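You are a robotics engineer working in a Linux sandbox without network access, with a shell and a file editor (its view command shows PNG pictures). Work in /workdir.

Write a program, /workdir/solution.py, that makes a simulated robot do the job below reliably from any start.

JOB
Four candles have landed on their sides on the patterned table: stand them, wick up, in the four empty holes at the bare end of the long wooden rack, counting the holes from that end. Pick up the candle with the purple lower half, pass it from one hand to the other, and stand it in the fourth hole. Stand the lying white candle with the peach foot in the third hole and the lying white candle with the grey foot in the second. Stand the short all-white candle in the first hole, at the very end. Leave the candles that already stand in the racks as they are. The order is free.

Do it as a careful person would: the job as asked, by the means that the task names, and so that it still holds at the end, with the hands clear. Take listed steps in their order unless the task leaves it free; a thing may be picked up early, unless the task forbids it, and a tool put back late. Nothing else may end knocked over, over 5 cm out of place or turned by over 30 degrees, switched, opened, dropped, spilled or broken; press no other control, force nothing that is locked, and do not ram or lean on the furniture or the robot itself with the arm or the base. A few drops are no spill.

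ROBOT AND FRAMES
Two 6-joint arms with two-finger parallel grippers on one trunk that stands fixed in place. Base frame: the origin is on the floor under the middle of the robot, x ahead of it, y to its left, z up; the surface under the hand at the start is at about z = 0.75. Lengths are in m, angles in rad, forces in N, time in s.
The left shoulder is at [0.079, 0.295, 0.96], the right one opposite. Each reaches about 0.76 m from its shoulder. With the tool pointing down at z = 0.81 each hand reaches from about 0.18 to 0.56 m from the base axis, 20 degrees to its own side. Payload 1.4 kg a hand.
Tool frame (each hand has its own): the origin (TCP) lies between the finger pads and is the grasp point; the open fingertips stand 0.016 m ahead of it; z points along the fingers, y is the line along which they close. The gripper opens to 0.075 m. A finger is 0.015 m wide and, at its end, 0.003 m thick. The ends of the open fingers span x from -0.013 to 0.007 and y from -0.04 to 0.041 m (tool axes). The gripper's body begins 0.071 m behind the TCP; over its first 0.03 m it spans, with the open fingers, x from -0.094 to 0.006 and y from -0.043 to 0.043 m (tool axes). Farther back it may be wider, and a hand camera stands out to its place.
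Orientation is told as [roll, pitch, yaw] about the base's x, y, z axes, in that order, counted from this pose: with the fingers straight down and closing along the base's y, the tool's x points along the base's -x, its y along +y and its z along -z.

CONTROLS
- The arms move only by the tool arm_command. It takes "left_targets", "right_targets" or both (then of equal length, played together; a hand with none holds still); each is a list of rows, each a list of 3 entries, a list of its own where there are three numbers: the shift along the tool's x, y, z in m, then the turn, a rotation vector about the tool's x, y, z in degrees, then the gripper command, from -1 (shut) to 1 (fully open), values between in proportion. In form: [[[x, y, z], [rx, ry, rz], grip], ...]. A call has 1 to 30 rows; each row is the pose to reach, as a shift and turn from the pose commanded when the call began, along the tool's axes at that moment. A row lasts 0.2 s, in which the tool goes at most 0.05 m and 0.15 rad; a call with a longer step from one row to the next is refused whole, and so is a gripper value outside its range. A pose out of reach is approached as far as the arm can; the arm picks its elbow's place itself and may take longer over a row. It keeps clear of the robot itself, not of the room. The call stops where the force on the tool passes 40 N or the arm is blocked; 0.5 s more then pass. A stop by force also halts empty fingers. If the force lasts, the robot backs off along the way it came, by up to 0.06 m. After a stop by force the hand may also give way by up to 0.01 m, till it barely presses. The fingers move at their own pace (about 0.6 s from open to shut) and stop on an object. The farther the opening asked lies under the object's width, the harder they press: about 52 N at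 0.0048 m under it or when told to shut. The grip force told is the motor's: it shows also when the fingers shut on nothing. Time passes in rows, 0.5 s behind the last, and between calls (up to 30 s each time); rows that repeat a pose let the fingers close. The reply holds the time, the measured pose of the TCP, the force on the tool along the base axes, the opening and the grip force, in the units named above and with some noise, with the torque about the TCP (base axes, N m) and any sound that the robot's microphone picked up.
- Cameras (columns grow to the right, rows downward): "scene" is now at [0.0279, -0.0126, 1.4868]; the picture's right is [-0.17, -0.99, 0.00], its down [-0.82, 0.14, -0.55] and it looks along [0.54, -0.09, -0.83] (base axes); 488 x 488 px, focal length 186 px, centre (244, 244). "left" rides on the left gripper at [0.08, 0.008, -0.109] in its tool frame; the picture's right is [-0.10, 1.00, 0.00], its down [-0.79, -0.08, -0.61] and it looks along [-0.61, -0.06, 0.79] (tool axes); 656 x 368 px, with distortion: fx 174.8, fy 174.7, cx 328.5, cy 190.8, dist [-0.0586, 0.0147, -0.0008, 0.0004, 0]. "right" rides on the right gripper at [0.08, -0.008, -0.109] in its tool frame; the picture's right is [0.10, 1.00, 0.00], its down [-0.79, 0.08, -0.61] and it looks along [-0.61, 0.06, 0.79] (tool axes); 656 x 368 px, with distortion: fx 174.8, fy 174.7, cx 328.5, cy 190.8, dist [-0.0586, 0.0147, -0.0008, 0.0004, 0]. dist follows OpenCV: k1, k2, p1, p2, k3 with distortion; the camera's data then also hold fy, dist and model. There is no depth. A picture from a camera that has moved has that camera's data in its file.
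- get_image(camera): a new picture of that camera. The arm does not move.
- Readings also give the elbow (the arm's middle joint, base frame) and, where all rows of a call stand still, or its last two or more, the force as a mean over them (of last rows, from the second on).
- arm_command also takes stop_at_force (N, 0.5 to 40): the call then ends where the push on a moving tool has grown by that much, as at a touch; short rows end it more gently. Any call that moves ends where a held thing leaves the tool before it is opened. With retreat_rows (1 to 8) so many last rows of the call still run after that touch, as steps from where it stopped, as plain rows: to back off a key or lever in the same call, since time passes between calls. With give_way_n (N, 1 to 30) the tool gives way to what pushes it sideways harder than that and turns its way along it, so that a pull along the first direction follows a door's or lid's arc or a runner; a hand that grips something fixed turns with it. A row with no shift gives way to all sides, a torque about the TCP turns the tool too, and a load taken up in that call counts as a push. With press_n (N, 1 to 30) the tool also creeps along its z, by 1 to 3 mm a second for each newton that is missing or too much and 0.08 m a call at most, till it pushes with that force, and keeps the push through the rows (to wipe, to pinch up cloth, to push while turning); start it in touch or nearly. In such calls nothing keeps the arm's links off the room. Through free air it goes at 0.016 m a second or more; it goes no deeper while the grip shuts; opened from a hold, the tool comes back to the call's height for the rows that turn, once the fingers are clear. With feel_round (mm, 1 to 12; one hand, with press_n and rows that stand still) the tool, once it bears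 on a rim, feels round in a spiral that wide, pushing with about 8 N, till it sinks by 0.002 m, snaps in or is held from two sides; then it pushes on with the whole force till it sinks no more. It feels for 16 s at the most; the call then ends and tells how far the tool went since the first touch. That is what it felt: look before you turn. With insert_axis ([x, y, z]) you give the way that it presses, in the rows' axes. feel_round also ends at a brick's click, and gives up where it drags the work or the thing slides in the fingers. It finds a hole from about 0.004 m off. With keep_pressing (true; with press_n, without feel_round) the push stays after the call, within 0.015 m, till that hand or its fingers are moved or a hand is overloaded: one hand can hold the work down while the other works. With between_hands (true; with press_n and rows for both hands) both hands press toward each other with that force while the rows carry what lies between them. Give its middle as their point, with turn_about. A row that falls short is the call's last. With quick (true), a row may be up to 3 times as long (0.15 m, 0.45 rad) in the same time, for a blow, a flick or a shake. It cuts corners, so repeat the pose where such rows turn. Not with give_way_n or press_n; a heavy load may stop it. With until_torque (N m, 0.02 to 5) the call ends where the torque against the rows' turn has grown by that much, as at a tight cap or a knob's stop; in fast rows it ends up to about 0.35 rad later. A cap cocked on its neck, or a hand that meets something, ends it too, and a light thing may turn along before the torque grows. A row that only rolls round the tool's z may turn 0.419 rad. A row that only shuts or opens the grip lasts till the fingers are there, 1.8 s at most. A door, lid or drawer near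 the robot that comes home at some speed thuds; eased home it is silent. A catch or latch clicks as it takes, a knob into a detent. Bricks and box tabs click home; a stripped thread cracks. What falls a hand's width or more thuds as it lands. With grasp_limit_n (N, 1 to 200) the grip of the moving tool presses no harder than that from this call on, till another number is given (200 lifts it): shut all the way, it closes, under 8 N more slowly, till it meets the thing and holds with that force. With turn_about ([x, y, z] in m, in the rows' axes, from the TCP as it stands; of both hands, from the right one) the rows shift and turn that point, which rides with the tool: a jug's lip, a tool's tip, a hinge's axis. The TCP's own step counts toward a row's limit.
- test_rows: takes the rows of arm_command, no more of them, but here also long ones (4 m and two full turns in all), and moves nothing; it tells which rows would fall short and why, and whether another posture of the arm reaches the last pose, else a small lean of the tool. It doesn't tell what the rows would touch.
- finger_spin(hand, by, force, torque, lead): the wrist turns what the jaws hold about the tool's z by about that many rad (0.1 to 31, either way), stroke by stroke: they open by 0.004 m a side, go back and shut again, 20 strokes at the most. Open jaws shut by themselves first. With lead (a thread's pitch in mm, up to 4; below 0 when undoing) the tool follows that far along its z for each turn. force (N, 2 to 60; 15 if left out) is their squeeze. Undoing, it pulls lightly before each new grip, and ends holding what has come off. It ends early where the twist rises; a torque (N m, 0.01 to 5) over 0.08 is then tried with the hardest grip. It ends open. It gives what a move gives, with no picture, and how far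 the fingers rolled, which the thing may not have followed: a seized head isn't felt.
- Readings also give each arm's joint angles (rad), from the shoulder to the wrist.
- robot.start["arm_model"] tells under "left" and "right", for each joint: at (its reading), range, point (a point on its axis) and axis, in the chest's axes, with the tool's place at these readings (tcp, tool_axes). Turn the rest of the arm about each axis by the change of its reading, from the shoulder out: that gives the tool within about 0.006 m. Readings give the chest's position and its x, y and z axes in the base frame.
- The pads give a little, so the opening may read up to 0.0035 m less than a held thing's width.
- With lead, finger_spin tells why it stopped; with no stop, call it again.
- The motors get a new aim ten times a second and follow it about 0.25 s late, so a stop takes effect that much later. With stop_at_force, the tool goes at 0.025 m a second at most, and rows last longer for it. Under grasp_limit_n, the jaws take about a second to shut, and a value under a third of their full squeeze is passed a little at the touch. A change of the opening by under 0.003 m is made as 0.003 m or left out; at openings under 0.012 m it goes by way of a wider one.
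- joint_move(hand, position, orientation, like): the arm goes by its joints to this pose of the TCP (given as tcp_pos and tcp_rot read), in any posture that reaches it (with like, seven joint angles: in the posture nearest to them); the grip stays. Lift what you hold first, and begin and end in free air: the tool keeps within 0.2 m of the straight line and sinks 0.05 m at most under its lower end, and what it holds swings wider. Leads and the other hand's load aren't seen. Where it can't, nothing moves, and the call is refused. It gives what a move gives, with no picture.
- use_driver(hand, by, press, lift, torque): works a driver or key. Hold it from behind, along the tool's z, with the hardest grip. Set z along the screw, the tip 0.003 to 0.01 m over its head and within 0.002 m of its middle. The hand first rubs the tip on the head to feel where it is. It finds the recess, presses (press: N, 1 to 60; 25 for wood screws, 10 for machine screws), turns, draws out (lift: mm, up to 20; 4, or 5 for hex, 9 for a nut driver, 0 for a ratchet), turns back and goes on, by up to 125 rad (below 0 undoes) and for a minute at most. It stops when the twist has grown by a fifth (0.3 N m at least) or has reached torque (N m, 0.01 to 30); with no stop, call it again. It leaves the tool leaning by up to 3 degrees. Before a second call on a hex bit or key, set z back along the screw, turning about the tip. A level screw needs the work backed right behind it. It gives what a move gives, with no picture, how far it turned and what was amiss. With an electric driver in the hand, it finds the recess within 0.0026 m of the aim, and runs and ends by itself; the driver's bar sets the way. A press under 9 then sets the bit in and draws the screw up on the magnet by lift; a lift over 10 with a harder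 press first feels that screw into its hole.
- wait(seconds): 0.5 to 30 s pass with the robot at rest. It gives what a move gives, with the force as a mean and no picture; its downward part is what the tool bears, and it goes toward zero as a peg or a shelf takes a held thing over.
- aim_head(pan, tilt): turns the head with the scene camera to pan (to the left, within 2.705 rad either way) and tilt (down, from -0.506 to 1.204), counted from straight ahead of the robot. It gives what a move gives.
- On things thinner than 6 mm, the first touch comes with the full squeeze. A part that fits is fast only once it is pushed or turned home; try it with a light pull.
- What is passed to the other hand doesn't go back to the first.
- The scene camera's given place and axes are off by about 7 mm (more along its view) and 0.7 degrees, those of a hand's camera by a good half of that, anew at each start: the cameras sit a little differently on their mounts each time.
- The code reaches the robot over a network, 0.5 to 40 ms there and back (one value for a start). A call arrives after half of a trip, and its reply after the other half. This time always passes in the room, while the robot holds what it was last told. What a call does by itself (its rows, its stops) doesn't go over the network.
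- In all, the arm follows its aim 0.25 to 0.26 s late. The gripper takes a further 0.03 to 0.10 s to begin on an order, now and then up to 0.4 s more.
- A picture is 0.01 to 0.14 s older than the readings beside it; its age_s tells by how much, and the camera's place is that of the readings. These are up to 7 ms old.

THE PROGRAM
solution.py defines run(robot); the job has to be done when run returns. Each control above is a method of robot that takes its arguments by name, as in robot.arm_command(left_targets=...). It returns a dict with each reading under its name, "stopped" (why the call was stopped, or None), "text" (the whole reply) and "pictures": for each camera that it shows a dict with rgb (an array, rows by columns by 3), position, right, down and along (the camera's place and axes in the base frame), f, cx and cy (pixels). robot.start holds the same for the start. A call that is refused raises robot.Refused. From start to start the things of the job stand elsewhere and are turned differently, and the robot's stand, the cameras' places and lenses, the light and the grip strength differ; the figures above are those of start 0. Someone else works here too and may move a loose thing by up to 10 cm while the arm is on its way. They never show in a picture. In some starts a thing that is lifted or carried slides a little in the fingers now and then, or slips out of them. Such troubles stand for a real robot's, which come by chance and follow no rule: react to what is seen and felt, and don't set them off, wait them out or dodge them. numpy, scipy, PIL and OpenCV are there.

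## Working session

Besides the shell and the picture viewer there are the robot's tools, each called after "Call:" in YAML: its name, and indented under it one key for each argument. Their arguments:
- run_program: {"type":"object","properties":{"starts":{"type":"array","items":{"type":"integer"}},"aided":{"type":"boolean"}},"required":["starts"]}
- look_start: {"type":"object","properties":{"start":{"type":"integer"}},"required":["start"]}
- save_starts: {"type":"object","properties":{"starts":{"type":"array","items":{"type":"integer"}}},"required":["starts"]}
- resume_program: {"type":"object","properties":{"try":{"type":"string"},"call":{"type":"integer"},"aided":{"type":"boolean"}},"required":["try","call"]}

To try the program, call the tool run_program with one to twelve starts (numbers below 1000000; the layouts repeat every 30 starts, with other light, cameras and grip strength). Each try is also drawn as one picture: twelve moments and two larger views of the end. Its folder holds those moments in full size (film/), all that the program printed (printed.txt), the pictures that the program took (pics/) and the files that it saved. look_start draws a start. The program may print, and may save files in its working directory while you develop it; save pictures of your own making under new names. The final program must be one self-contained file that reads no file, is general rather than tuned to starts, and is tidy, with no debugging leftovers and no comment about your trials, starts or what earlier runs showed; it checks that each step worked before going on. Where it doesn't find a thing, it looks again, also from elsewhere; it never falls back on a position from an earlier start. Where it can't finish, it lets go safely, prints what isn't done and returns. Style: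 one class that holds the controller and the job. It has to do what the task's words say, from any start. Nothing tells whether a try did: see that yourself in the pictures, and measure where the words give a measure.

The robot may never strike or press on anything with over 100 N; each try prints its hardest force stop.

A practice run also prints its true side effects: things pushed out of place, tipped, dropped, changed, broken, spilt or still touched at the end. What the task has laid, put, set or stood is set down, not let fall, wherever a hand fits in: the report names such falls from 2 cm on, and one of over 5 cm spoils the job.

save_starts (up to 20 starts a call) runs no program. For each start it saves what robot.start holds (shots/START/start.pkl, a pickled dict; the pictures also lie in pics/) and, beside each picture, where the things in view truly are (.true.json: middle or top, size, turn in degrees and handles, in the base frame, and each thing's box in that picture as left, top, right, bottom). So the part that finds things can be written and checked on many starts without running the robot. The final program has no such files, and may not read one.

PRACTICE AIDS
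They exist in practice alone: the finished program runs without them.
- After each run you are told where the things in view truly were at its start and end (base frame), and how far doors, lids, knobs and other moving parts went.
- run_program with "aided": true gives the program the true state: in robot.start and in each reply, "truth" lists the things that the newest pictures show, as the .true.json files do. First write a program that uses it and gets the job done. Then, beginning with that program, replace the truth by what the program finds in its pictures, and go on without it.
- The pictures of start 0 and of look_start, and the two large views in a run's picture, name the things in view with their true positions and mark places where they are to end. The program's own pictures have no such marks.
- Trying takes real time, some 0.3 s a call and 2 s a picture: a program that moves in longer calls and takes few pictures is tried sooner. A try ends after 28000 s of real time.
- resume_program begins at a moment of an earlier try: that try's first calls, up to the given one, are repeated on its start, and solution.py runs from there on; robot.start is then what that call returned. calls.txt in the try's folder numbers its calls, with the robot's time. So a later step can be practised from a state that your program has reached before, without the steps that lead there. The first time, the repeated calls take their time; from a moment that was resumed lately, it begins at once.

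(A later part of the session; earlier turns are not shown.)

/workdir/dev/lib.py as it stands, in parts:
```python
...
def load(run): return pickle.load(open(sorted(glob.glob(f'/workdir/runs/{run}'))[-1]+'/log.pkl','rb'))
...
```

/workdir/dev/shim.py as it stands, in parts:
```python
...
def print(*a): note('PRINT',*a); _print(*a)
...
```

Call:
run_program:
  starts: [150,163,197]
  aided: false

```text
start 150: the program ran to its end; ended at 286 s after 205 calls; force stops 0; side effects: none; picture: runs/027_start150/film.png
truly, at the start (base frame, m): lilac dipped candle middle [0.433, -0.1, 0.761], turned 90.0 degrees; third free rack hole top [0.532, 0.118, 0.773], turned 90.0 degrees; drying block middle [1.692, -1.003, 0.823], turned 11.0 degrees; peach dipped candle middle [0.399, 0.217, 0.761], turned 90.0 degrees; fourth free rack hole top [0.562, 0.068, 0.773], turned 90.0 degrees; grey dipped candle middle [0.399, 0.117, 0.761], turned 90.0 degrees; fifth free rack hole top [0.532, 0.018, 0.773], turned 90.0 degrees; short candle middle [0.407, 0.0, 0.761], turned 90.0 degrees; last free rack hole top [0.562, -0.032, 0.773], turned 90.0 degrees; dotted candle middle [0.525, 0.317, 0.875], turned 159.0 degrees; gold dot candle middle [0.562, 0.168, 0.886], turned -150.0 degrees; mint dipped candle middle [0.549, 0.281, 0.875], turned 161.0 degrees; copper painted candle middle [0.547, 0.347, 0.876], turned 160.0 degrees; cloud pattern candle middle [0.522, 0.389, 0.875], turned 157.0 degrees; end drying rack middle [0.548, 0.2, 0.773], turned 90.0 degrees; spotted candle middle [0.548, 0.414, 0.878], turned 159.0 degrees
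truly, at the end (base frame, m): lilac dipped candle middle [0.533, 0.12, 0.886], turned -171.0 degrees; third free rack hole top [0.532, 0.118, 0.773], turned 90.0 degrees; drying block middle [1.692, -1.003, 0.823], turned 11.0 degrees; peach dipped candle middle [0.563, 0.068, 0.886], turned 108.0 degrees; fourth free rack hole top [0.562, 0.068, 0.773], turned 90.0 degrees; grey dipped candle middle [0.533, 0.018, 0.886], turned 88.0 degrees; fifth free rack hole top [0.532, 0.018, 0.773], turned 90.0 degrees; short candle middle [0.563, -0.031, 0.86], turned -136.0 degrees; last free rack hole top [0.563, -0.032, 0.773], turned 90.0 degrees; mobile phone middle [0.235, 0.518, 0.754], turned 92.0 degrees; paint brush middle [0.452, 0.566, 0.809], turned -43.0 degrees; plastic pot middle [0.444, 0.427, 0.775], turned 90.0 degrees; paint brush middle [0.447, 0.578, 0.804], turned -45.0 degrees; cloud pattern candle middle [0.522, 0.388, 0.875], turned 157.0 degrees; ribbed glass middle [0.365, 0.647, 0.806], turned 90.0 degrees; spotted candle middle [0.548, 0.414, 0.878], turned 159.0 degrees
Setback: the candle isn't where it was

start 163: the program ran to its end; ended at 224 s after 195 calls; force stops 0; side effects: none; picture: runs/027_start163/film.png
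truly, at the start (base frame, m): lilac dipped candle middle [0.383, -0.2, 0.761], turned 90.0 degrees; third free rack hole top [0.482, 0.018, 0.773], turned 90.0 degrees; drying block middle [1.631, -1.108, 0.823], turned 54.0 degrees; peach dipped candle middle [0.349, 0.117, 0.761], turned 90.0 degrees; fourth free rack hole top [0.512, -0.032, 0.773], turned 90.0 degrees; grey dipped candle middle [0.349, 0.017, 0.761], turned 90.0 degrees; fifth free rack hole top [0.482, -0.082, 0.773], turned 90.0 degrees; short candle middle [0.357, -0.1, 0.761], turned 90.0 degrees; last free rack hole top [0.512, -0.132, 0.773], turned 90.0 degrees; gold dot candle middle [0.512, 0.068, 0.886], turned -150.0 degrees; dotted candle middle [0.475, 0.217, 0.875], turned 159.0 degrees; mint dipped candle middle [0.499, 0.181, 0.875], turned 161.0 degrees; copper painted candle middle [0.497, 0.247, 0.876], turned 160.0 degrees; cloud pattern candle middle [0.472, 0.289, 0.875], turned 157.0 degrees; end drying rack middle [0.498, 0.1, 0.773], turned 90.0 degrees; spotted candle middle [0.498, 0.314, 0.878], turned 159.0 degrees
truly, at the end (base frame, m): lilac dipped candle middle [0.482, 0.019, 0.886], turned -173.0 degrees; third free rack hole top [0.482, 0.018, 0.773], turned 90.0 degrees; drying block middle [1.631, -1.108, 0.823], turned 54.0 degrees; peach dipped candle middle [0.512, -0.032, 0.886], turned 101.0 degrees; fourth free rack hole top [0.512, -0.032, 0.773], turned 90.0 degrees; grey dipped candle middle [0.482, -0.082, 0.886], turned 114.0 degrees; fifth free rack hole top [0.482, -0.082, 0.773], turned 90.0 degrees; short candle middle [0.512, -0.131, 0.86], turned 112.0 degrees; last free rack hole top [0.512, -0.132, 0.773], turned 90.0 degrees;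 paint brush middle [0.402, 0.466, 0.809], turned -43.0 degrees; ribbed glass middle [0.315, 0.547, 0.806], turned 90.0 degrees; paint brush middle [0.397, 0.478, 0.804], turned -45.0 degrees; mobile phone middle [0.185, 0.418, 0.754], turned 92.0 degrees; lavender candle middle [0.484, 0.494, 0.875], turned 154.0 degrees; fir sprig candle middle [0.495, 0.403, 0.879], turned 156.0 degrees; brush pot middle [0.42, 0.493, 0.775], turned 90.0 degrees

start 197: the program ran to its end; ended at 355 s after 243 calls; force stops 0; side effects: none; picture: runs/027_start197/film.png
truly, at the start (base frame, m): lilac dipped candle middle [0.383, -0.1, 0.761], turned 90.0 degrees; third free rack hole top [0.482, 0.119, 0.773], turned 90.0 degrees; drying block middle [1.601, -1.003, 0.823], turned 74.0 degrees; peach dipped candle middle [0.348, 0.218, 0.761], turned 90.0 degrees; fourth free rack hole top [0.512, 0.069, 0.773], turned 90.0 degrees; grey dipped candle middle [0.349, 0.118, 0.761], turned 90.0 degrees; fifth free rack hole top [0.482, 0.019, 0.773], turned 90.0 degrees; short candle middle [0.357, 0.0, 0.761], turned 90.0 degrees; last free rack hole top [0.512, -0.031, 0.773], turned 90.0 degrees; gold dot candle middle [0.512, 0.169, 0.886], turned -150.0 degrees; mint dipped candle middle [0.498, 0.281, 0.875], turned 161.0 degrees; dotted candle middle [0.475, 0.317, 0.875], turned 159.0 degrees; copper painted candle middle [0.497, 0.347, 0.876], turned 160.0 degrees; cloud pattern candle middle [0.472, 0.389, 0.875], turned 157.0 degrees; end drying rack middle [0.498, 0.2, 0.773], turned 90.0 degrees; spotted candle middle [0.498, 0.414, 0.878], turned 159.0 degrees
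truly, at the end (base frame, m): lilac dipped candle middle [0.482, 0.119, 0.886], turned 136.0 degrees; third free rack hole top [0.482, 0.119, 0.773], turned 90.0 degrees; drying block middle [1.601, -1.003, 0.823], turned 74.0 degrees; peach dipped candle middle [0.512, 0.07, 0.886], turned 126.0 degrees; fourth free rack hole top [0.512, 0.069, 0.773], turned 90.0 degrees; grey dipped candle middle [0.481, 0.019, 0.886], turned 87.0 degrees; fifth free rack hole top [0.482, 0.019, 0.773], turned 90.0 degrees; short candle middle [0.512, -0.032, 0.86], turned 112.0 degrees; last free rack hole top [0.512, -0.031, 0.773], turned 90.0 degrees; mobile phone middle [0.185, 0.518, 0.754], turned 92.0 degrees; plastic pot middle [0.394, 0.427, 0.775], turned 90.0 degrees; cloud pattern candle middle [0.472, 0.389, 0.875], turned 157.0 degrees; ribbed glass middle [0.315, 0.647, 0.806], turned 90.0 degrees; fir sprig candle middle [0.495, 0.504, 0.879], turned 156.0 degrees; spotted candle middle [0.498, 0.414, 0.878], turned 159.0 degrees; lavender candle middle [0.484, 0.594, 0.875], turned 154.0 degrees
Setback: the candle isn't where it was
Setback: the right arm stopped short: stopped in row 5 (right hand): the held thing left the tool; the commanded pose is now the measured one
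```

View /workdir/runs/027_start197/film.png

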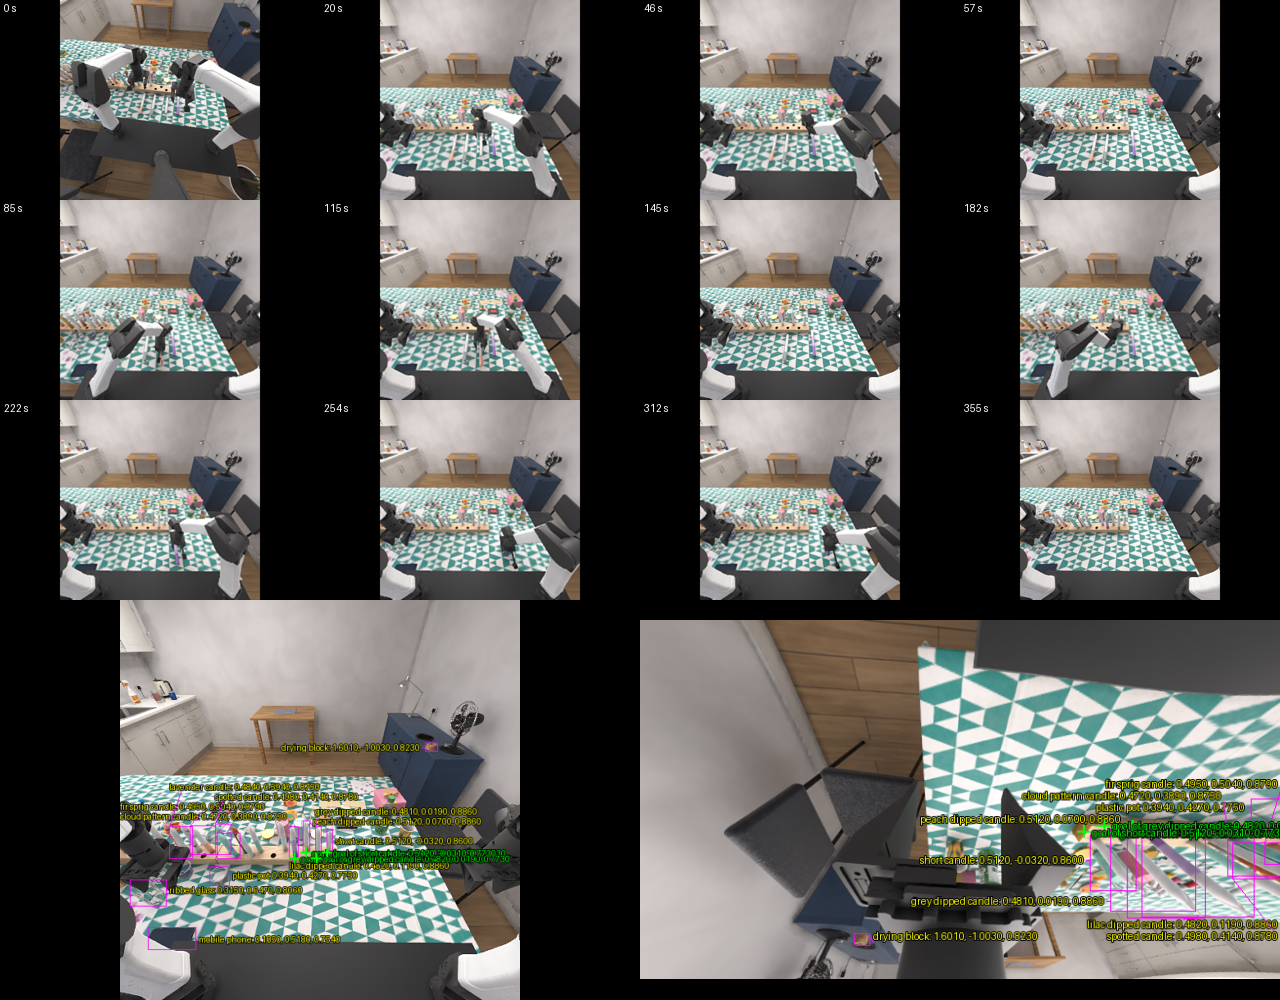

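Call:
run_program:
  starts: [20,21,22,23,24,25,26,27,28,29]
  aided: false

```text
start 20: the program ran to its end; ended at 237 s after 177 calls; force stops 0; side effects: none; picture: runs/028_start20/film.png
truly, at the start (base frame, m): lilac dipped candle middle [0.383, -0.15, 0.761], turned 90.0 degrees; third free rack hole top [0.482, 0.068, 0.773], turned 90.0 degrees; drying block middle [1.531, -1.065, 0.823], turned 43.0 degrees; peach dipped candle middle [0.349, 0.167, 0.761], turned 90.0 degrees; fourth free rack hole top [0.512, 0.018, 0.773], turned 90.0 degrees; grey dipped candle middle [0.349, 0.067, 0.761], turned 90.0 degrees; fifth free rack hole top [0.482, -0.032, 0.773], turned 90.0 degrees; short candle middle [0.357, -0.05, 0.761], turned 90.0 degrees; last free rack hole top [0.512, -0.082, 0.773], turned 90.0 degrees; gold dot candle middle [0.512, 0.118, 0.886], turned -150.0 degrees; mint dipped candle middle [0.499, 0.231, 0.875], turned 161.0 degrees; dotted candle middle [0.475, 0.267, 0.875], turned 159.0 degrees; end drying rack middle [0.498, 0.15, 0.773], turned 90.0 degrees; copper painted candle middle [0.497, 0.297, 0.876], turned 160.0 degrees; cloud pattern candle middle [0.472, 0.339, 0.875], turned 157.0 degrees; spotted candle middle [0.498, 0.364, 0.878], turned 159.0 degrees
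truly, at the end (base frame, m): lilac dipped candle middle [0.484, 0.069, 0.886], turned -171.0 degrees; third free rack hole top [0.483, 0.068, 0.773], turned 90.0 degrees; drying block middle [1.531, -1.065, 0.823], turned 43.0 degrees; peach dipped candle middle [0.514, 0.018, 0.886], turned 93.0 degrees; fourth free rack hole top [0.514, 0.019, 0.773], turned 90.0 degrees; grey dipped candle middle [0.485, -0.031, 0.886], turned -30.0 degrees; fifth free rack hole top [0.484, -0.032, 0.773], turned 90.0 degrees; short candle middle [0.515, -0.081, 0.86], turned 113.0 degrees; last free rack hole top [0.514, -0.081, 0.773], turned 90.0 degrees; mobile phone middle [0.185, 0.468, 0.754], turned 92.0 degrees; ribbed glass middle [0.315, 0.597, 0.806], turned 90.0 degrees; plastic pot middle [0.394, 0.377, 0.775], turned 90.0 degrees; fir sprig candle middle [0.495, 0.453, 0.879], turned 156.0 degrees; lavender candle middle [0.484, 0.544, 0.875], turned 154.0 degrees; cloud pattern candle middle [0.472, 0.338, 0.875], turned 157.0 degrees; brush pot middle [0.42, 0.543, 0.775], turned 90.0 degrees
Setback: the candle isn't where it was

start 21: the program ran to its end; ended at 213 s after 171 calls; force stops 0; side effects: none; picture: runs/028_start21/film.png
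truly, at the start (base frame, m): lilac dipped candle middle [0.383, -0.15, 0.761], turned 90.0 degrees; third free rack hole top [0.482, 0.069, 0.773], turned 90.0 degrees; drying block middle [1.648, -1.058, 0.823], turned 150.0 degrees; peach dipped candle middle [0.348, 0.168, 0.761], turned 90.0 degrees; fourth free rack hole top [0.512, 0.019, 0.773], turned 90.0 degrees; grey dipped candle middle [0.349, 0.068, 0.761], turned 90.0 degrees; fifth free rack hole top [0.482, -0.031, 0.773], turned 90.0 degrees; short candle middle [0.357, -0.05, 0.761], turned 90.0 degrees; last free rack hole top [0.512, -0.081, 0.773], turned 90.0 degrees; dotted candle middle [0.475, 0.267, 0.875], turned 159.0 degrees; mint dipped candle middle [0.498, 0.231, 0.875], turned 161.0 degrees; gold dot candle middle [0.512, 0.119, 0.886], turned -150.0 degrees; copper painted candle middle [0.497, 0.297, 0.876], turned 160.0 degrees; cloud pattern candle middle [0.472, 0.339, 0.875], turned 157.0 degrees; end drying rack middle [0.498, 0.15, 0.773], turned 90.0 degrees; spotted candle middle [0.498, 0.364, 0.878], turned 159.0 degrees
truly, at the end (base frame, m): lilac dipped candle middle [0.483, 0.069, 0.886], turned -165.0 degrees; third free rack hole top [0.483, 0.069, 0.773], turned 90.0 degrees; drying block middle [1.648, -1.058, 0.823], turned 150.0 degrees; peach dipped candle middle [0.513, 0.018, 0.886], turned 101.0 degrees; fourth free rack hole top [0.513, 0.019, 0.773], turned 90.0 degrees; grey dipped candle middle [0.483, -0.032, 0.886], turned 89.0 degrees; fifth free rack hole top [0.483, -0.031, 0.773], turned 90.0 degrees; short candle middle [0.513, -0.081, 0.86], turned 113.0 degrees; last free rack hole top [0.513, -0.081, 0.773], turned 90.0 degrees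; paint brush middle [0.402, 0.516, 0.809], turned -43.0 degrees; mobile phone middle [0.185, 0.468, 0.754], turned 92.0 degrees; ribbed glass middle [0.315, 0.597, 0.806], turned 90.0 degrees; plastic pot middle [0.394, 0.377, 0.775], turned 90.0 degrees; fir sprig candle middle [0.495, 0.454, 0.879], turned 156.0 degrees; cloud pattern candle middle [0.472, 0.339, 0.875], turned 157.0 degrees; lavender candle middle [0.484, 0.544, 0.875], turned 154.0 degrees

start 22: the program ran to its end; ended at 367 s after 285 calls; force stops 0; side effects: none; picture: runs/028_start22/film.png
truly, at the start (base frame, m): lilac dipped candle middle [0.383, -0.2, 0.761], turned 90.0 degrees; third free rack hole top [0.482, 0.018, 0.773], turned 90.0 degrees; drying block middle [1.523, -1.104, 0.823], turned 121.0 degrees; peach dipped candle middle [0.349, 0.117, 0.761], turned 90.0 degrees; fourth free rack hole top [0.512, -0.032, 0.773], turned 90.0 degrees; grey dipped candle middle [0.349, 0.017, 0.761], turned 90.0 degrees; fifth free rack hole top [0.482, -0.082, 0.773], turned 90.0 degrees; short candle middle [0.357, -0.1, 0.761], turned 90.0 degrees; last free rack hole top [0.512, -0.132, 0.773], turned 90.0 degrees; dotted candle middle [0.475, 0.217, 0.875], turned 159.0 degrees; mint dipped candle middle [0.499, 0.181, 0.875], turned 161.0 degrees; gold dot candle middle [0.512, 0.068, 0.886], turned -150.0 degrees; copper painted candle middle [0.497, 0.247, 0.876], turned 160.0 degrees; cloud pattern candle middle [0.472, 0.289, 0.875], turned 157.0 degrees; end drying rack middle [0.498, 0.1, 0.773], turned 90.0 degrees; spotted candle middle [0.498, 0.314, 0.878], turned 159.0 degrees
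truly, at the end (base frame, m): lilac dipped candle middle [0.483, 0.018, 0.886], turned -174.0 degrees; third free rack hole top [0.482, 0.018, 0.773], turned 90.0 degrees; drying block middle [1.523, -1.104, 0.823], turned 121.0 degrees; peach dipped candle middle [0.513, -0.032, 0.886], turned 88.0 degrees; fourth free rack hole top [0.512, -0.032, 0.773], turned 90.0 degrees; grey dipped candle middle [0.483, -0.082, 0.886], turned -83.0 degrees; fifth free rack hole top [0.483, -0.082, 0.773], turned 90.0 degrees; short candle middle [0.512, -0.132, 0.86], turned -22.0 degrees; last free rack hole top [0.513, -0.132, 0.773], turned 90.0 degrees; ribbed glass middle [0.315, 0.547, 0.806], turned 90.0 degrees; mobile phone middle [0.185, 0.418, 0.754], turned 92.0 degrees; lavender candle middle [0.484, 0.494, 0.875], turned 154.0 degrees; fir sprig candle middle [0.495, 0.403, 0.879], turned 156.0 degrees; holly candle middle [0.505, 0.459, 0.876], turned 156.0 degrees; plastic pot middle [0.394, 0.327, 0.775], turned 90.0 degrees; brush pot middle [0.42, 0.493, 0.775], turned 90.0 degrees
Setback: the candle isn't where it was
Setback: the left arm stopped short: stopped in row 5 (left hand): the held thing left the tool; the commanded pose is now the measured one
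Setback: the candle isn't where it was

start 23: the program ran to its end; ended at 285 s after 187 calls; force stops 0; side effects: none; picture: runs/028_start23/film.png
truly, at the start (base frame, m): lilac dipped candle middle [0.383, -0.1, 0.761], turned 90.0 degrees; third free rack hole top [0.482, 0.119, 0.773], turned 90.0 degrees; drying block middle [1.592, -1.011, 0.823], turned 12.0 degrees; peach dipped candle middle [0.348, 0.218, 0.761], turned 90.0 degrees; fourth free rack hole top [0.512, 0.069, 0.773], turned 90.0 degrees; grey dipped candle middle [0.349, 0.118, 0.761], turned 90.0 degrees; fifth free rack hole top [0.482, 0.019, 0.773], turned 90.0 degrees; short candle middle [0.357, 0.0, 0.761], turned 90.0 degrees; last free rack hole top [0.512, -0.031, 0.773], turned 90.0 degrees; gold dot candle middle [0.512, 0.169, 0.886], turned -150.0 degrees; mint dipped candle middle [0.498, 0.281, 0.875], turned 161.0 degrees; dotted candle middle [0.475, 0.317, 0.875], turned 159.0 degrees; copper painted candle middle [0.497, 0.347, 0.876], turned 160.0 degrees; end drying rack middle [0.498, 0.2, 0.773], turned 90.0 degrees; cloud pattern candle middle [0.472, 0.389, 0.875], turned 157.0 degrees; spotted candle middle [0.498, 0.414, 0.878], turned 159.0 degrees
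truly, at the end (base frame, m): lilac dipped candle middle [0.483, 0.119, 0.886], turned -10.0 degrees; third free rack hole top [0.482, 0.119, 0.773], turned 90.0 degrees; drying block middle [1.592, -1.011, 0.823], turned 12.0 degrees; peach dipped candle middle [0.513, 0.069, 0.886], turned 115.0 degrees; fourth free rack hole top [0.512, 0.069, 0.773], turned 90.0 degrees; grey dipped candle middle [0.483, 0.018, 0.886], turned 88.0 degrees; fifth free rack hole top [0.482, 0.019, 0.773], turned 90.0 degrees; short candle middle [0.513, -0.032, 0.86], turned 113.0 degrees; last free rack hole top [0.513, -0.031, 0.773], turned 90.0 degrees; mobile phone middle [0.185, 0.518, 0.754], turned 92.0 degrees; plastic pot middle [0.394, 0.427, 0.775], turned 90.0 degrees; cloud pattern candle middle [0.472, 0.389, 0.875], turned 157.0 degrees; ribbed glass middle [0.315, 0.647, 0.806], turned 90.0 degrees; fir sprig candle middle [0.495, 0.504, 0.879], turned 156.0 degrees; spotted candle middle [0.498, 0.414, 0.878], turned 159.0 degrees; dotted candle middle [0.475, 0.317, 0.875], turned 159.0 degrees

start 24: the program ran to its end; ended at 277 s after 199 calls; force stops 0; side effects: none; picture: runs/028_start24/film.png
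truly, at the start (base frame, m): lilac dipped candle middle [0.433, -0.15, 0.761], turned 90.0 degrees; third free rack hole top [0.532, 0.068, 0.773], turned 90.0 degrees; drying block middle [1.617, -1.043, 0.823], turned 117.0 degrees; peach dipped candle middle [0.399, 0.167, 0.761], turned 90.0 degrees; fourth free rack hole top [0.562, 0.018, 0.773], turned 90.0 degrees; grey dipped candle middle [0.399, 0.067, 0.761], turned 90.0 degrees; fifth free rack hole top [0.532, -0.032, 0.773], turned 90.0 degrees; short candle middle [0.407, -0.05, 0.761], turned 90.0 degrees; last free rack hole top [0.562, -0.082, 0.773], turned 90.0 degrees; gold dot candle middle [0.562, 0.118, 0.886], turned -150.0 degrees; dotted candle middle [0.525, 0.267, 0.875], turned 159.0 degrees; mint dipped candle middle [0.549, 0.231, 0.875], turned 161.0 degrees; copper painted candle middle [0.547, 0.297, 0.876], turned 160.0 degrees; end drying rack middle [0.548, 0.15, 0.773], turned 90.0 degrees; cloud pattern candle middle [0.522, 0.339, 0.875], turned 157.0 degrees; plastic pot middle [0.444, 0.377, 0.775], turned 90.0 degrees
truly, at the end (base frame, m): lilac dipped candle middle [0.533, 0.069, 0.886], turned -157.0 degrees; third free rack hole top [0.532, 0.068, 0.773], turned 90.0 degrees; drying block middle [1.617, -1.043, 0.823], turned 117.0 degrees; peach dipped candle middle [0.563, 0.019, 0.886], turned 100.0 degrees; fourth free rack hole top [0.562, 0.018, 0.773], turned 90.0 degrees; grey dipped candle middle [0.533, -0.032, 0.886], turned 89.0 degrees; fifth free rack hole top [0.532, -0.032, 0.773], turned 90.0 degrees; short candle middle [0.562, -0.082, 0.86], turned 112.0 degrees; last free rack hole top [0.562, -0.082, 0.773], turned 90.0 degrees; mobile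 phone middle [0.235, 0.468, 0.754], turned 92.0 degrees; ribbed glass middle [0.365, 0.597, 0.806], turned 90.0 degrees; plastic pot middle [0.444, 0.377, 0.775], turned 90.0 degrees; fir sprig candle middle [0.545, 0.453, 0.879], turned 156.0 degrees; lavender candle middle [0.534, 0.544, 0.875], turned 154.0 degrees; cloud pattern candle middle [0.522, 0.338, 0.875], turned 157.0 degrees; floral napkin middle [0.313, 0.662, 0.75], its own corners [[0.267, 0.72, 0.75], [0.273, 0.601, 0.75], [0.358, 0.604, 0.75], [0.352, 0.724, 0.75]], 100% lying open
Setback: the candle isn't where it was

start 25: the program ran to its end; ended at 222 s after 167 calls; force stops 0; side effects: none; picture: runs/028_start25/film.png
truly, at the start (base frame, m): lilac dipped candle middle [0.383, -0.15, 0.761], turned 90.0 degrees; third free rack hole top [0.482, 0.069, 0.773], turned 90.0 degrees; drying block middle [1.573, -1.066, 0.823], turned -155.0 degrees; peach dipped candle middle [0.348, 0.168, 0.761], turned 90.0 degrees; fourth free rack hole top [0.512, 0.019, 0.773], turned 90.0 degrees; grey dipped candle middle [0.349, 0.068, 0.761], turned 90.0 degrees; fifth free rack hole top [0.482, -0.031, 0.773], turned 90.0 degrees; short candle middle [0.357, -0.05, 0.761], turned 90.0 degrees; last free rack hole top [0.512, -0.081, 0.773], turned 90.0 degrees; gold dot candle middle [0.512, 0.119, 0.886], turned -150.0 degrees; mint dipped candle middle [0.498, 0.231, 0.875], turned 161.0 degrees; dotted candle middle [0.475, 0.267, 0.875], turned 159.0 degrees; end drying rack middle [0.498, 0.15, 0.773], turned 90.0 degrees; copper painted candle middle [0.497, 0.297, 0.876], turned 160.0 degrees; cloud pattern candle middle [0.472, 0.339, 0.875], turned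 157.0 degrees; spotted candle middle [0.498, 0.364, 0.878], turned 159.0 degrees
truly, at the end (base frame, m): lilac dipped candle middle [0.483, 0.069, 0.886], turned -11.0 degrees; third free rack hole top [0.483, 0.069, 0.773], turned 90.0 degrees; drying block middle [1.573, -1.066, 0.823], turned -155.0 degrees; peach dipped candle middle [0.513, 0.019, 0.886], turned 98.0 degrees; fourth free rack hole top [0.513, 0.019, 0.773], turned 90.0 degrees; grey dipped candle middle [0.483, -0.032, 0.886], turned 89.0 degrees; fifth free rack hole top [0.483, -0.031, 0.773], turned 90.0 degrees; short candle middle [0.514, -0.081, 0.86], turned 115.0 degrees; last free rack hole top [0.513, -0.081, 0.773], turned 90.0 degrees; paint brush middle [0.402, 0.516, 0.809], turned -43.0 degrees; paint brush middle [0.397, 0.528, 0.804], turned -45.0 degrees; mobile phone middle [0.185, 0.468, 0.754], turned 92.0 degrees; ribbed glass middle [0.315, 0.597, 0.806], turned 90.0 degrees; fir sprig candle middle [0.495, 0.454, 0.879], turned 156.0 degrees; plastic pot middle [0.394, 0.377, 0.775], turned 90.0 degrees; lavender candle middle [0.484, 0.544, 0.875], turned 154.0 degrees

start 26: the program ran to its end; ended at 215 s after 169 calls; force stops 0; side effects: none; picture: runs/028_start26/film.png
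truly, at the start (base frame, m): lilac dipped candle middle [0.383, -0.1, 0.761], turned 90.0 degrees; third free rack hole top [0.482, 0.118, 0.773], turned 90.0 degrees; drying block middle [1.594, -1.015, 0.823], turned 89.0 degrees; peach dipped candle middle [0.349, 0.217, 0.761], turned 90.0 degrees; fourth free rack hole top [0.512, 0.068, 0.773], turned 90.0 degrees; grey dipped candle middle [0.349, 0.117, 0.761], turned 90.0 degrees; fifth free rack hole top [0.482, 0.018, 0.773], turned 90.0 degrees; short candle middle [0.357, 0.0, 0.761], turned 90.0 degrees; last free rack hole top [0.512, -0.032, 0.773], turned 90.0 degrees; gold dot candle middle [0.512, 0.168, 0.886], turned -150.0 degrees; mint dipped candle middle [0.499, 0.281, 0.875], turned 161.0 degrees; dotted candle middle [0.475, 0.317, 0.875], turned 159.0 degrees; copper painted candle middle [0.497, 0.347, 0.876], turned 160.0 degrees; end drying rack middle [0.498, 0.2, 0.773], turned 90.0 degrees; cloud pattern candle middle [0.472, 0.389, 0.875], turned 157.0 degrees; spotted candle middle [0.498, 0.414, 0.878], turned 159.0 degrees
truly, at the end (base frame, m): lilac dipped candle middle [0.482, 0.119, 0.886], turned -170.0 degrees; third free rack hole top [0.482, 0.118, 0.773], turned 90.0 degrees; drying block middle [1.594, -1.015, 0.823], turned 89.0 degrees; peach dipped candle middle [0.513, 0.069, 0.886], turned 101.0 degrees; fourth free rack hole top [0.512, 0.068, 0.773], turned 90.0 degrees; grey dipped candle middle [0.482, 0.018, 0.886], turned 89.0 degrees; fifth free rack hole top [0.482, 0.018, 0.773], turned 90.0 degrees; short candle middle [0.513, -0.031, 0.86], turned 113.0 degrees; last free rack hole top [0.513, -0.032, 0.773], turned 90.0 degrees; cloud pattern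 candle middle [0.472, 0.389, 0.875], turned 157.0 degrees; plastic pot middle [0.394, 0.427, 0.775], turned 90.0 degrees; mobile phone middle [0.185, 0.518, 0.754], turned 92.0 degrees; fir sprig candle middle [0.495, 0.503, 0.879], turned 156.0 degrees; spotted candle middle [0.498, 0.414, 0.878], turned 159.0 degrees; ribbed glass middle [0.315, 0.647, 0.806], turned 90.0 degrees; lavender candle middle [0.484, 0.594, 0.875], turned 154.0 degrees

start 27: the program ran to its end; ended at 255 s after 180 calls; force stops 0; side effects: none; picture: runs/028_start27/film.png
truly, at the start (base frame, m): lilac dipped candle middle [0.383, -0.15, 0.761], turned 90.0 degrees; third free rack hole top [0.482, 0.068, 0.773], turned 90.0 degrees; drying block middle [1.609, -1.07, 0.823], turned -69.0 degrees; peach dipped candle middle [0.349, 0.167, 0.761], turned 90.0 degrees; fourth free rack hole top [0.512, 0.018, 0.773], turned 90.0 degrees; grey dipped candle middle [0.349, 0.067, 0.761], turned 90.0 degrees; fifth free rack hole top [0.482, -0.032, 0.773], turned 90.0 degrees; short candle middle [0.357, -0.05, 0.761], turned 90.0 degrees; last free rack hole top [0.512, -0.082, 0.773], turned 90.0 degrees; gold dot candle middle [0.512, 0.118, 0.886], turned -150.0 degrees; dotted candle middle [0.475, 0.267, 0.875], turned 159.0 degrees; mint dipped candle middle [0.499, 0.231, 0.875], turned 161.0 degrees; copper painted candle middle [0.497, 0.297, 0.876], turned 160.0 degrees; end drying rack middle [0.498, 0.15, 0.773], turned 90.0 degrees; cloud pattern candle middle [0.472, 0.339, 0.875], turned 157.0 degrees; spotted candle middle [0.498, 0.364, 0.878], turned 159.0 degrees
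truly, at the end (base frame, m): lilac dipped candle middle [0.483, 0.068, 0.886], turned -165.0 degrees; third free rack hole top [0.483, 0.068, 0.773], turned 90.0 degrees; drying block middle [1.609, -1.07, 0.823], turned -69.0 degrees; peach dipped candle middle [0.513, 0.018, 0.886], turned 112.0 degrees; fourth free rack hole top [0.513, 0.019, 0.773], turned 90.0 degrees; grey dipped candle middle [0.483, -0.031, 0.886], turned -175.0 degrees; fifth free rack hole top [0.483, -0.032, 0.773], turned 90.0 degrees; short candle middle [0.514, -0.081, 0.86], turned 112.0 degrees; last free rack hole top [0.513, -0.081, 0.773], turned 90.0 degrees; mobile phone middle [0.185, 0.468, 0.754], turned 92.0 degrees; ribbed glass middle [0.315, 0.597, 0.806], turned 90.0 degrees; fir sprig candle middle [0.495, 0.453, 0.879], turned 156.0 degrees; plastic pot middle [0.394, 0.377, 0.775], turned 90.0 degrees; cloud pattern candle middle [0.472, 0.339, 0.875], turned 157.0 degrees; lavender candle middle [0.484, 0.544, 0.875], turned 154.0 degrees; spotted candle middle [0.498, 0.364, 0.878], turned 159.0 degrees

start 28: the program ran to its end; ended at 211 s after 161 calls; force stops 0; side effects: none; picture: runs/028_start28/film.png
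truly, at the start (base frame, m): lilac dipped candle middle [0.383, -0.2, 0.761], turned 90.0 degrees; third free rack hole top [0.482, 0.019, 0.773], turned 90.0 degrees; drying block middle [1.542, -1.115, 0.823], turned -2.0 degrees; peach dipped candle middle [0.349, 0.118, 0.761], turned 90.0 degrees; fourth free rack hole top [0.512, -0.031, 0.773], turned 90.0 degrees; grey dipped candle middle [0.349, 0.018, 0.761], turned 90.0 degrees; fifth free rack hole top [0.482, -0.081, 0.773], turned 90.0 degrees; short candle middle [0.357, -0.1, 0.761], turned 90.0 degrees; last free rack hole top [0.512, -0.131, 0.773], turned 90.0 degrees; dotted candle middle [0.475, 0.217, 0.875], turned 159.0 degrees; gold dot candle middle [0.512, 0.069, 0.886], turned -150.0 degrees; mint dipped candle middle [0.498, 0.181, 0.875], turned 161.0 degrees; copper painted candle middle [0.497, 0.247, 0.876], turned 160.0 degrees; cloud pattern candle middle [0.472, 0.289, 0.875], turned 157.0 degrees; end drying rack middle [0.498, 0.1, 0.773], turned 90.0 degrees; spotted candle middle [0.498, 0.314, 0.878], turned 159.0 degrees
truly, at the end (base frame, m): lilac dipped candle middle [0.483, 0.018, 0.886], turned -170.0 degrees; third free rack hole top [0.482, 0.019, 0.773], turned 90.0 degrees; drying block middle [1.542, -1.115, 0.823], turned -2.0 degrees; peach dipped candle middle [0.513, -0.032, 0.886], turned 96.0 degrees; fourth free rack hole top [0.512, -0.031, 0.773], turned 90.0 degrees; grey dipped candle middle [0.483, -0.082, 0.886], turned 117.0 degrees; fifth free rack hole top [0.482, -0.081, 0.773], turned 90.0 degrees; short candle middle [0.513, -0.131, 0.86], turned 113.0 degrees; last free rack hole top [0.512, -0.131, 0.773], turned 90.0 degrees; paint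 brush middle [0.402, 0.466, 0.809], turned -43.0 degrees; ribbed glass middle [0.315, 0.547, 0.806], turned 90.0 degrees; paint brush middle [0.397, 0.478, 0.804], turned -45.0 degrees; mobile phone middle [0.185, 0.418, 0.754], turned 92.0 degrees; lavender candle middle [0.484, 0.494, 0.875], turned 154.0 degrees; ribbed glass middle [0.4, 0.584, 0.806], turned 90.0 degrees; floral napkin middle [0.262, 0.613, 0.75], its own corners [[0.217, 0.671, 0.75], [0.223, 0.551, 0.75], [0.308, 0.555, 0.75], [0.302, 0.674, 0.75]], 100% lying open

start 29: the program ran to its end; ended at 293 s after 213 calls; force stops 0; side effects: none; picture: runs/028_start29/film.png
truly, at the start (base frame, m): lilac dipped candle middle [0.383, -0.15, 0.761], turned 90.0 degrees; third free rack hole top [0.482, 0.069, 0.773], turned 90.0 degrees; drying block middle [1.531, -1.037, 0.823], turned -73.0 degrees; peach dipped candle middle [0.348, 0.168, 0.761], turned 90.0 degrees; fourth free rack hole top [0.512, 0.019, 0.773], turned 90.0 degrees; grey dipped candle middle [0.349, 0.068, 0.761], turned 90.0 degrees; fifth free rack hole top [0.482, -0.031, 0.773], turned 90.0 degrees; short candle middle [0.357, -0.05, 0.761], turned 90.0 degrees; last free rack hole top [0.512, -0.081, 0.773], turned 90.0 degrees; gold dot candle middle [0.512, 0.119, 0.886], turned -150.0 degrees; dotted candle middle [0.475, 0.267, 0.875], turned 159.0 degrees; mint dipped candle middle [0.498, 0.231, 0.875], turned 161.0 degrees; copper painted candle middle [0.497, 0.297, 0.876], turned 160.0 degrees; end drying rack middle [0.498, 0.15, 0.773], turned 90.0 degrees; cloud pattern candle middle [0.472, 0.339, 0.875], turned 157.0 degrees; spotted candle middle [0.498, 0.364, 0.878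], turned 159.0 degrees
truly, at the end (base frame, m): lilac dipped candle middle [0.483, 0.069, 0.886], turned -67.0 degrees; third free rack hole top [0.482, 0.069, 0.773], turned 90.0 degrees; drying block middle [1.531, -1.037, 0.823], turned -73.0 degrees; peach dipped candle middle [0.511, 0.018, 0.886], turned 100.0 degrees; fourth free rack hole top [0.512, 0.019, 0.773], turned 90.0 degrees; grey dipped candle middle [0.483, -0.031, 0.886], turned 90.0 degrees; fifth free rack hole top [0.482, -0.031, 0.773], turned 90.0 degrees; short candle middle [0.513, -0.082, 0.86], turned 114.0 degrees; last free rack hole top [0.512, -0.081, 0.773], turned 90.0 degrees; mobile phone middle [0.185, 0.468, 0.754], turned 92.0 degrees; ribbed glass middle [0.315, 0.597, 0.806], turned 90.0 degrees; plastic pot middle [0.394, 0.377, 0.775], turned 90.0 degrees; fir sprig candle middle [0.495, 0.454, 0.879], turned 156.0 degrees; lavender candle middle [0.484, 0.544, 0.875], turned 154.0 degrees; cloud pattern candle middle [0.472, 0.339, 0.875], turned 157.0 degrees; holly candle middle [0.505, 0.51, 0.876], turned 156.0 degrees
Setback: the right arm stopped short: stopped in row 4 (right hand): the held thing left the tool; the commanded pose is now the measured one
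```

```bash
cd /workdir/runs; ls 028_start20 028_start20/film; ls 028_start20/pics | wc -l; ls 028_start20/pics | tail -12; sed -n 1,6p 028_start20/calls.txt | cut -c1-260; sed -n 125,160p 028_start20/calls.txt | cut -c1-220
```

```text
028_start20:
calls.txt
film
film.png
pics
printed.txt
solution.py

028_start20/film:
00_0s.png
01_7s.png
02_36s.png
03_53s.png
04_76s.png
05_93s.png
06_116s.png
07_138s.png
08_164s.png
09_186s.png
10_221s.png
11_237s.png
158
189_left.json
189_left.png
191_left.json
191_left.png
193_left.json
193_left.png
195_left.json
195_left.png
197_left.json
197_left.png
203_scene.json
203_scene.png
1 0.0 s get_image
2 0.1 s get_image
3 2.8 s arm_command
4 5.5 s arm_command
5 6.8 s aim_head
6 6.8 s get_image
125 166.6 s arm_command
126 168.5 s arm_command
127 174.2 s arm_command
128 174.2 s get_image
129 181.4 s arm_command
130 181.4 s get_image
131 186.2 s arm_command
132 186.2 s get_image
133 187.7 s arm_command
134 189.4 s arm_command
135 191.1 s arm_command
136 191.1 s get_image
137 192.8 s arm_command
138 197.5 s arm_command
139 202.5 s arm_command
140 202.5 s get_image
141 202.7 s get_image
142 204.3 s arm_command
143 204.3 s get_image
144 205.8 s arm_command
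145 205.8 s get_image
146 206.8 s arm_command
147 207.9 s arm_command
148 209.0 s arm_command
149 211.0 s arm_command
150 215.7 s arm_command
151 215.7 s get_image
152 219.2 s arm_command
153 219.2 s get_image
154 220.9 s arm_command
155 220.9 s get_image
156 222.4 s arm_command
157 222.4 s get_image
158 222.5 s get_image
159 223.2 s arm_command
160 223.2 s get_image
```

```bash
cd /workdir/runs; cat > /tmp/chk.py <<'E'
import glob,os,json,cv2,numpy as np
rows=[];ends=[]
for s in range(20,30):
    d=f'028_start{s}/pics'
    ps=sorted(glob.glob(d+'/*.png'))
    cams=[os.path.basename(p)[4:-4] for p in ps]
    seq=''.join(c[0] for c in cams)
    last=seq[:-1].rfind('s')
    print(s,seq[last:])
    tail=list(range(last+1,len(ps)-1))
    sw=[i for i in tail[1:] if cams[i]!=cams[i-1]]
    if not sw:
        # handover in an earlier round
        sw=[i for i in range(3,len(ps)-4) if cams[i]!='scene' and cams[i-1]!='scene' and cams[i]!=cams[i-1] and cams[i-1]==cams[i-3] and cams[i+3]==cams[i]]
        print('  earlier',sw, seq)
    i=sw[-1]
    ims=[]
    for k in (i+2,i+3):
        im=cv2.imread(ps[k])[:,120:536]; im=cv2.resize(im,(312,276),interpolation=cv2.INTER_AREA)
        cv2.putText(im,f'{s} {cams[k]}',(4,16),0,0.55,(0,255,255),2); ims.append(im)
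    rows.append(np.hstack(ims))
    j=json.load(open(ps[-1][:-4]+'.json'))
    j=j.get('camera',j) if isinstance(j.get('camera'),dict) else j
    y={20:0,21:0,22:-.05,23:.05,24:0,25:0,26:.05,27:0,28:-.05,29:0}[s]; x=.55 if s==24 else .5
    P=np.array([x,y,0.88])-j['position']; z=P@j['along']
    u,v=int(j['cx']+j['f']*(P@j['right'])/z),int(j['cy']+j['f']*(P@j['down'])/z)
    im=cv2.resize(cv2.imread(ps[-1])[v-36:v+36,u-36:u+36],None,fx=4.5,fy=4.5,interpolation=cv2.INTER_CUBIC)
    cv2.putText(im,f'{s}',(4,20),0,0.7,(0,255,255),2); ends.append(im)
cv2.imwrite('/tmp/hand.png',np.vstack([np.hstack(rows[k:k+2]) for k in range(0,10,2)]))
cv2.imwrite('/tmp/ends.png',np.vstack([np.hstack(ends[k:k+5]) for k in (0,5)]))
E
python /tmp/chk.py
```

```text
20 srrrrllllllllllllllls
21 srrrrlllllllllllllllls
22 srrrrllllllllllllllllls
23 sllllrrrrrrrrrrrrrrrrs
24 srrrrlllllllllllllls
25 sllllrrrrrrrrrrrrrrrrs
26 srrrrllllllllllllllls
27 srrrrllllllllllllllls
28 srrrrllllllllllllllls
29 srlrrrlllllllllllllllls
```

View /tmp/hand.png

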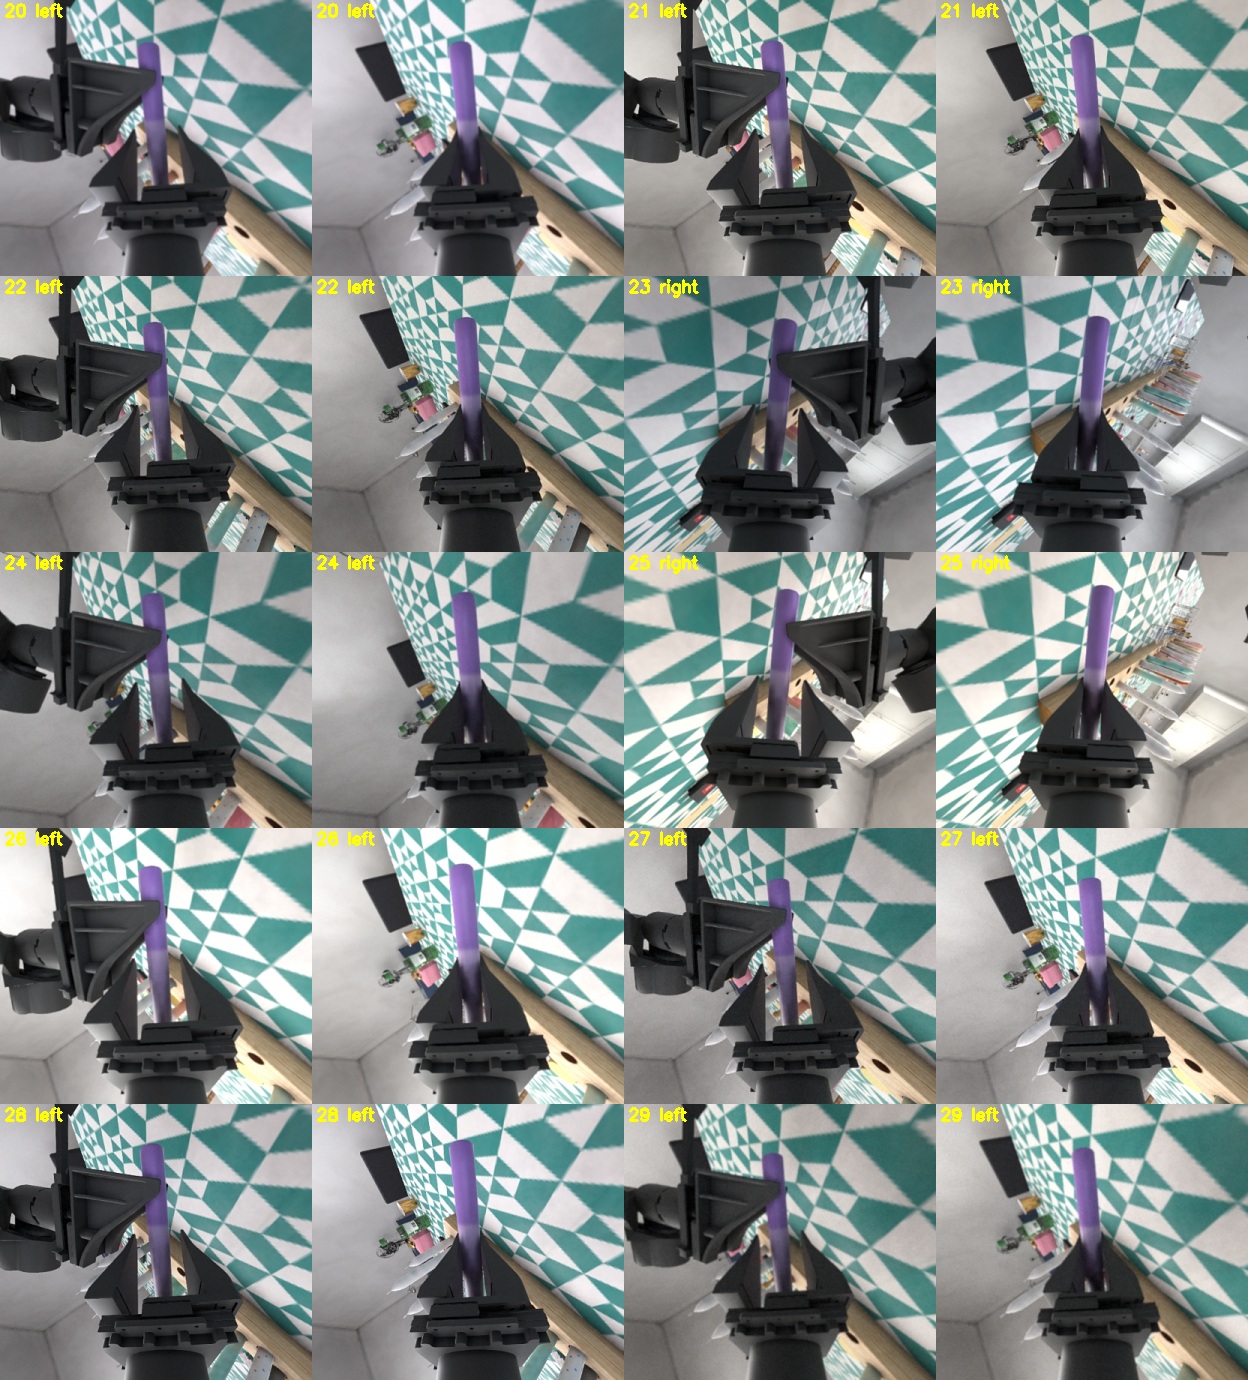

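View /tmp/ends.png

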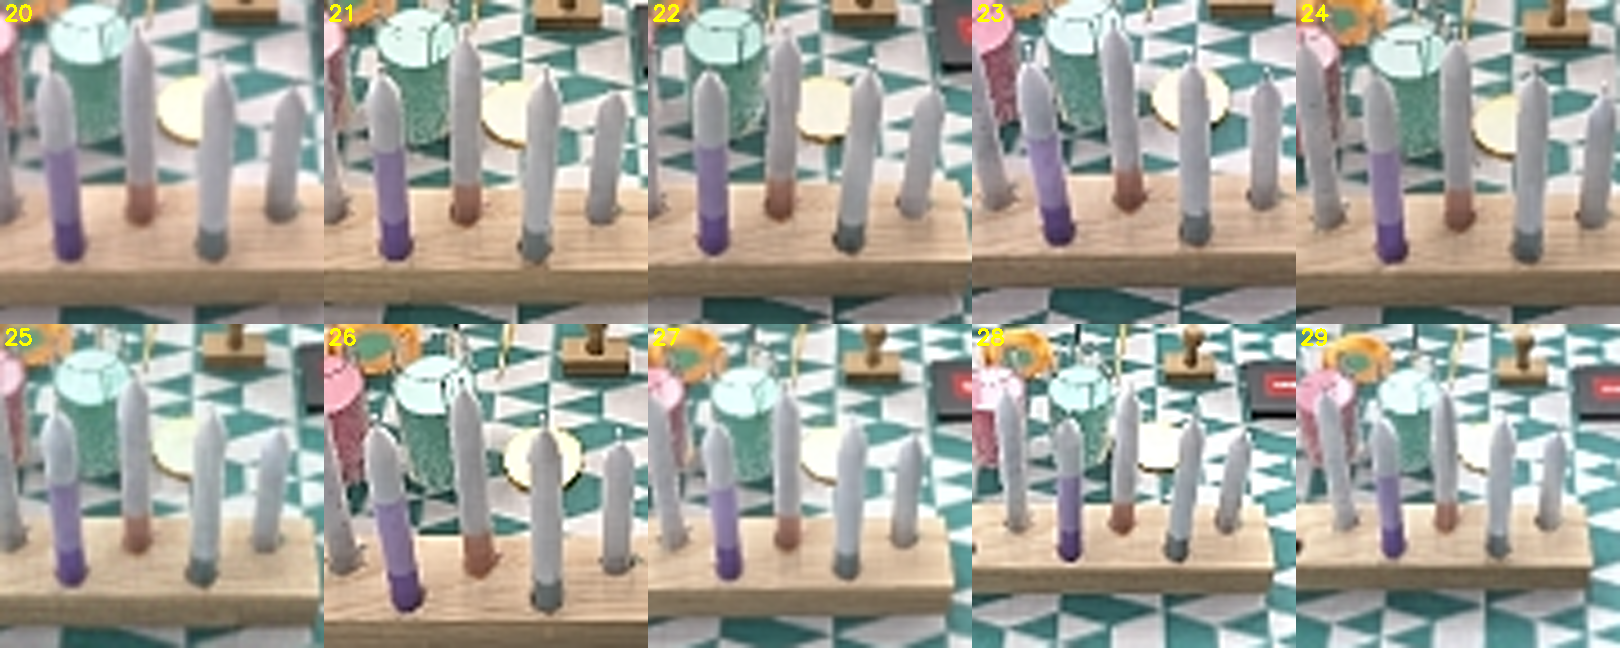

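```bash
cd /workdir; cmp solution.py runs/028_start29/solution.py && echo same; grep -c . runs/028_start*/printed.txt; grep -l 'Not done' runs/02[78]*/printed.txt
```

```text
same
runs/028_start20/printed.txt:1
runs/028_start21/printed.txt:0
runs/028_start22/printed.txt:3
runs/028_start23/printed.txt:0
runs/028_start24/printed.txt:1
runs/028_start25/printed.txt:0
runs/028_start26/printed.txt:0
runs/028_start27/printed.txt:0
runs/028_start28/printed.txt:0
runs/028_start29/printed.txt:1
```

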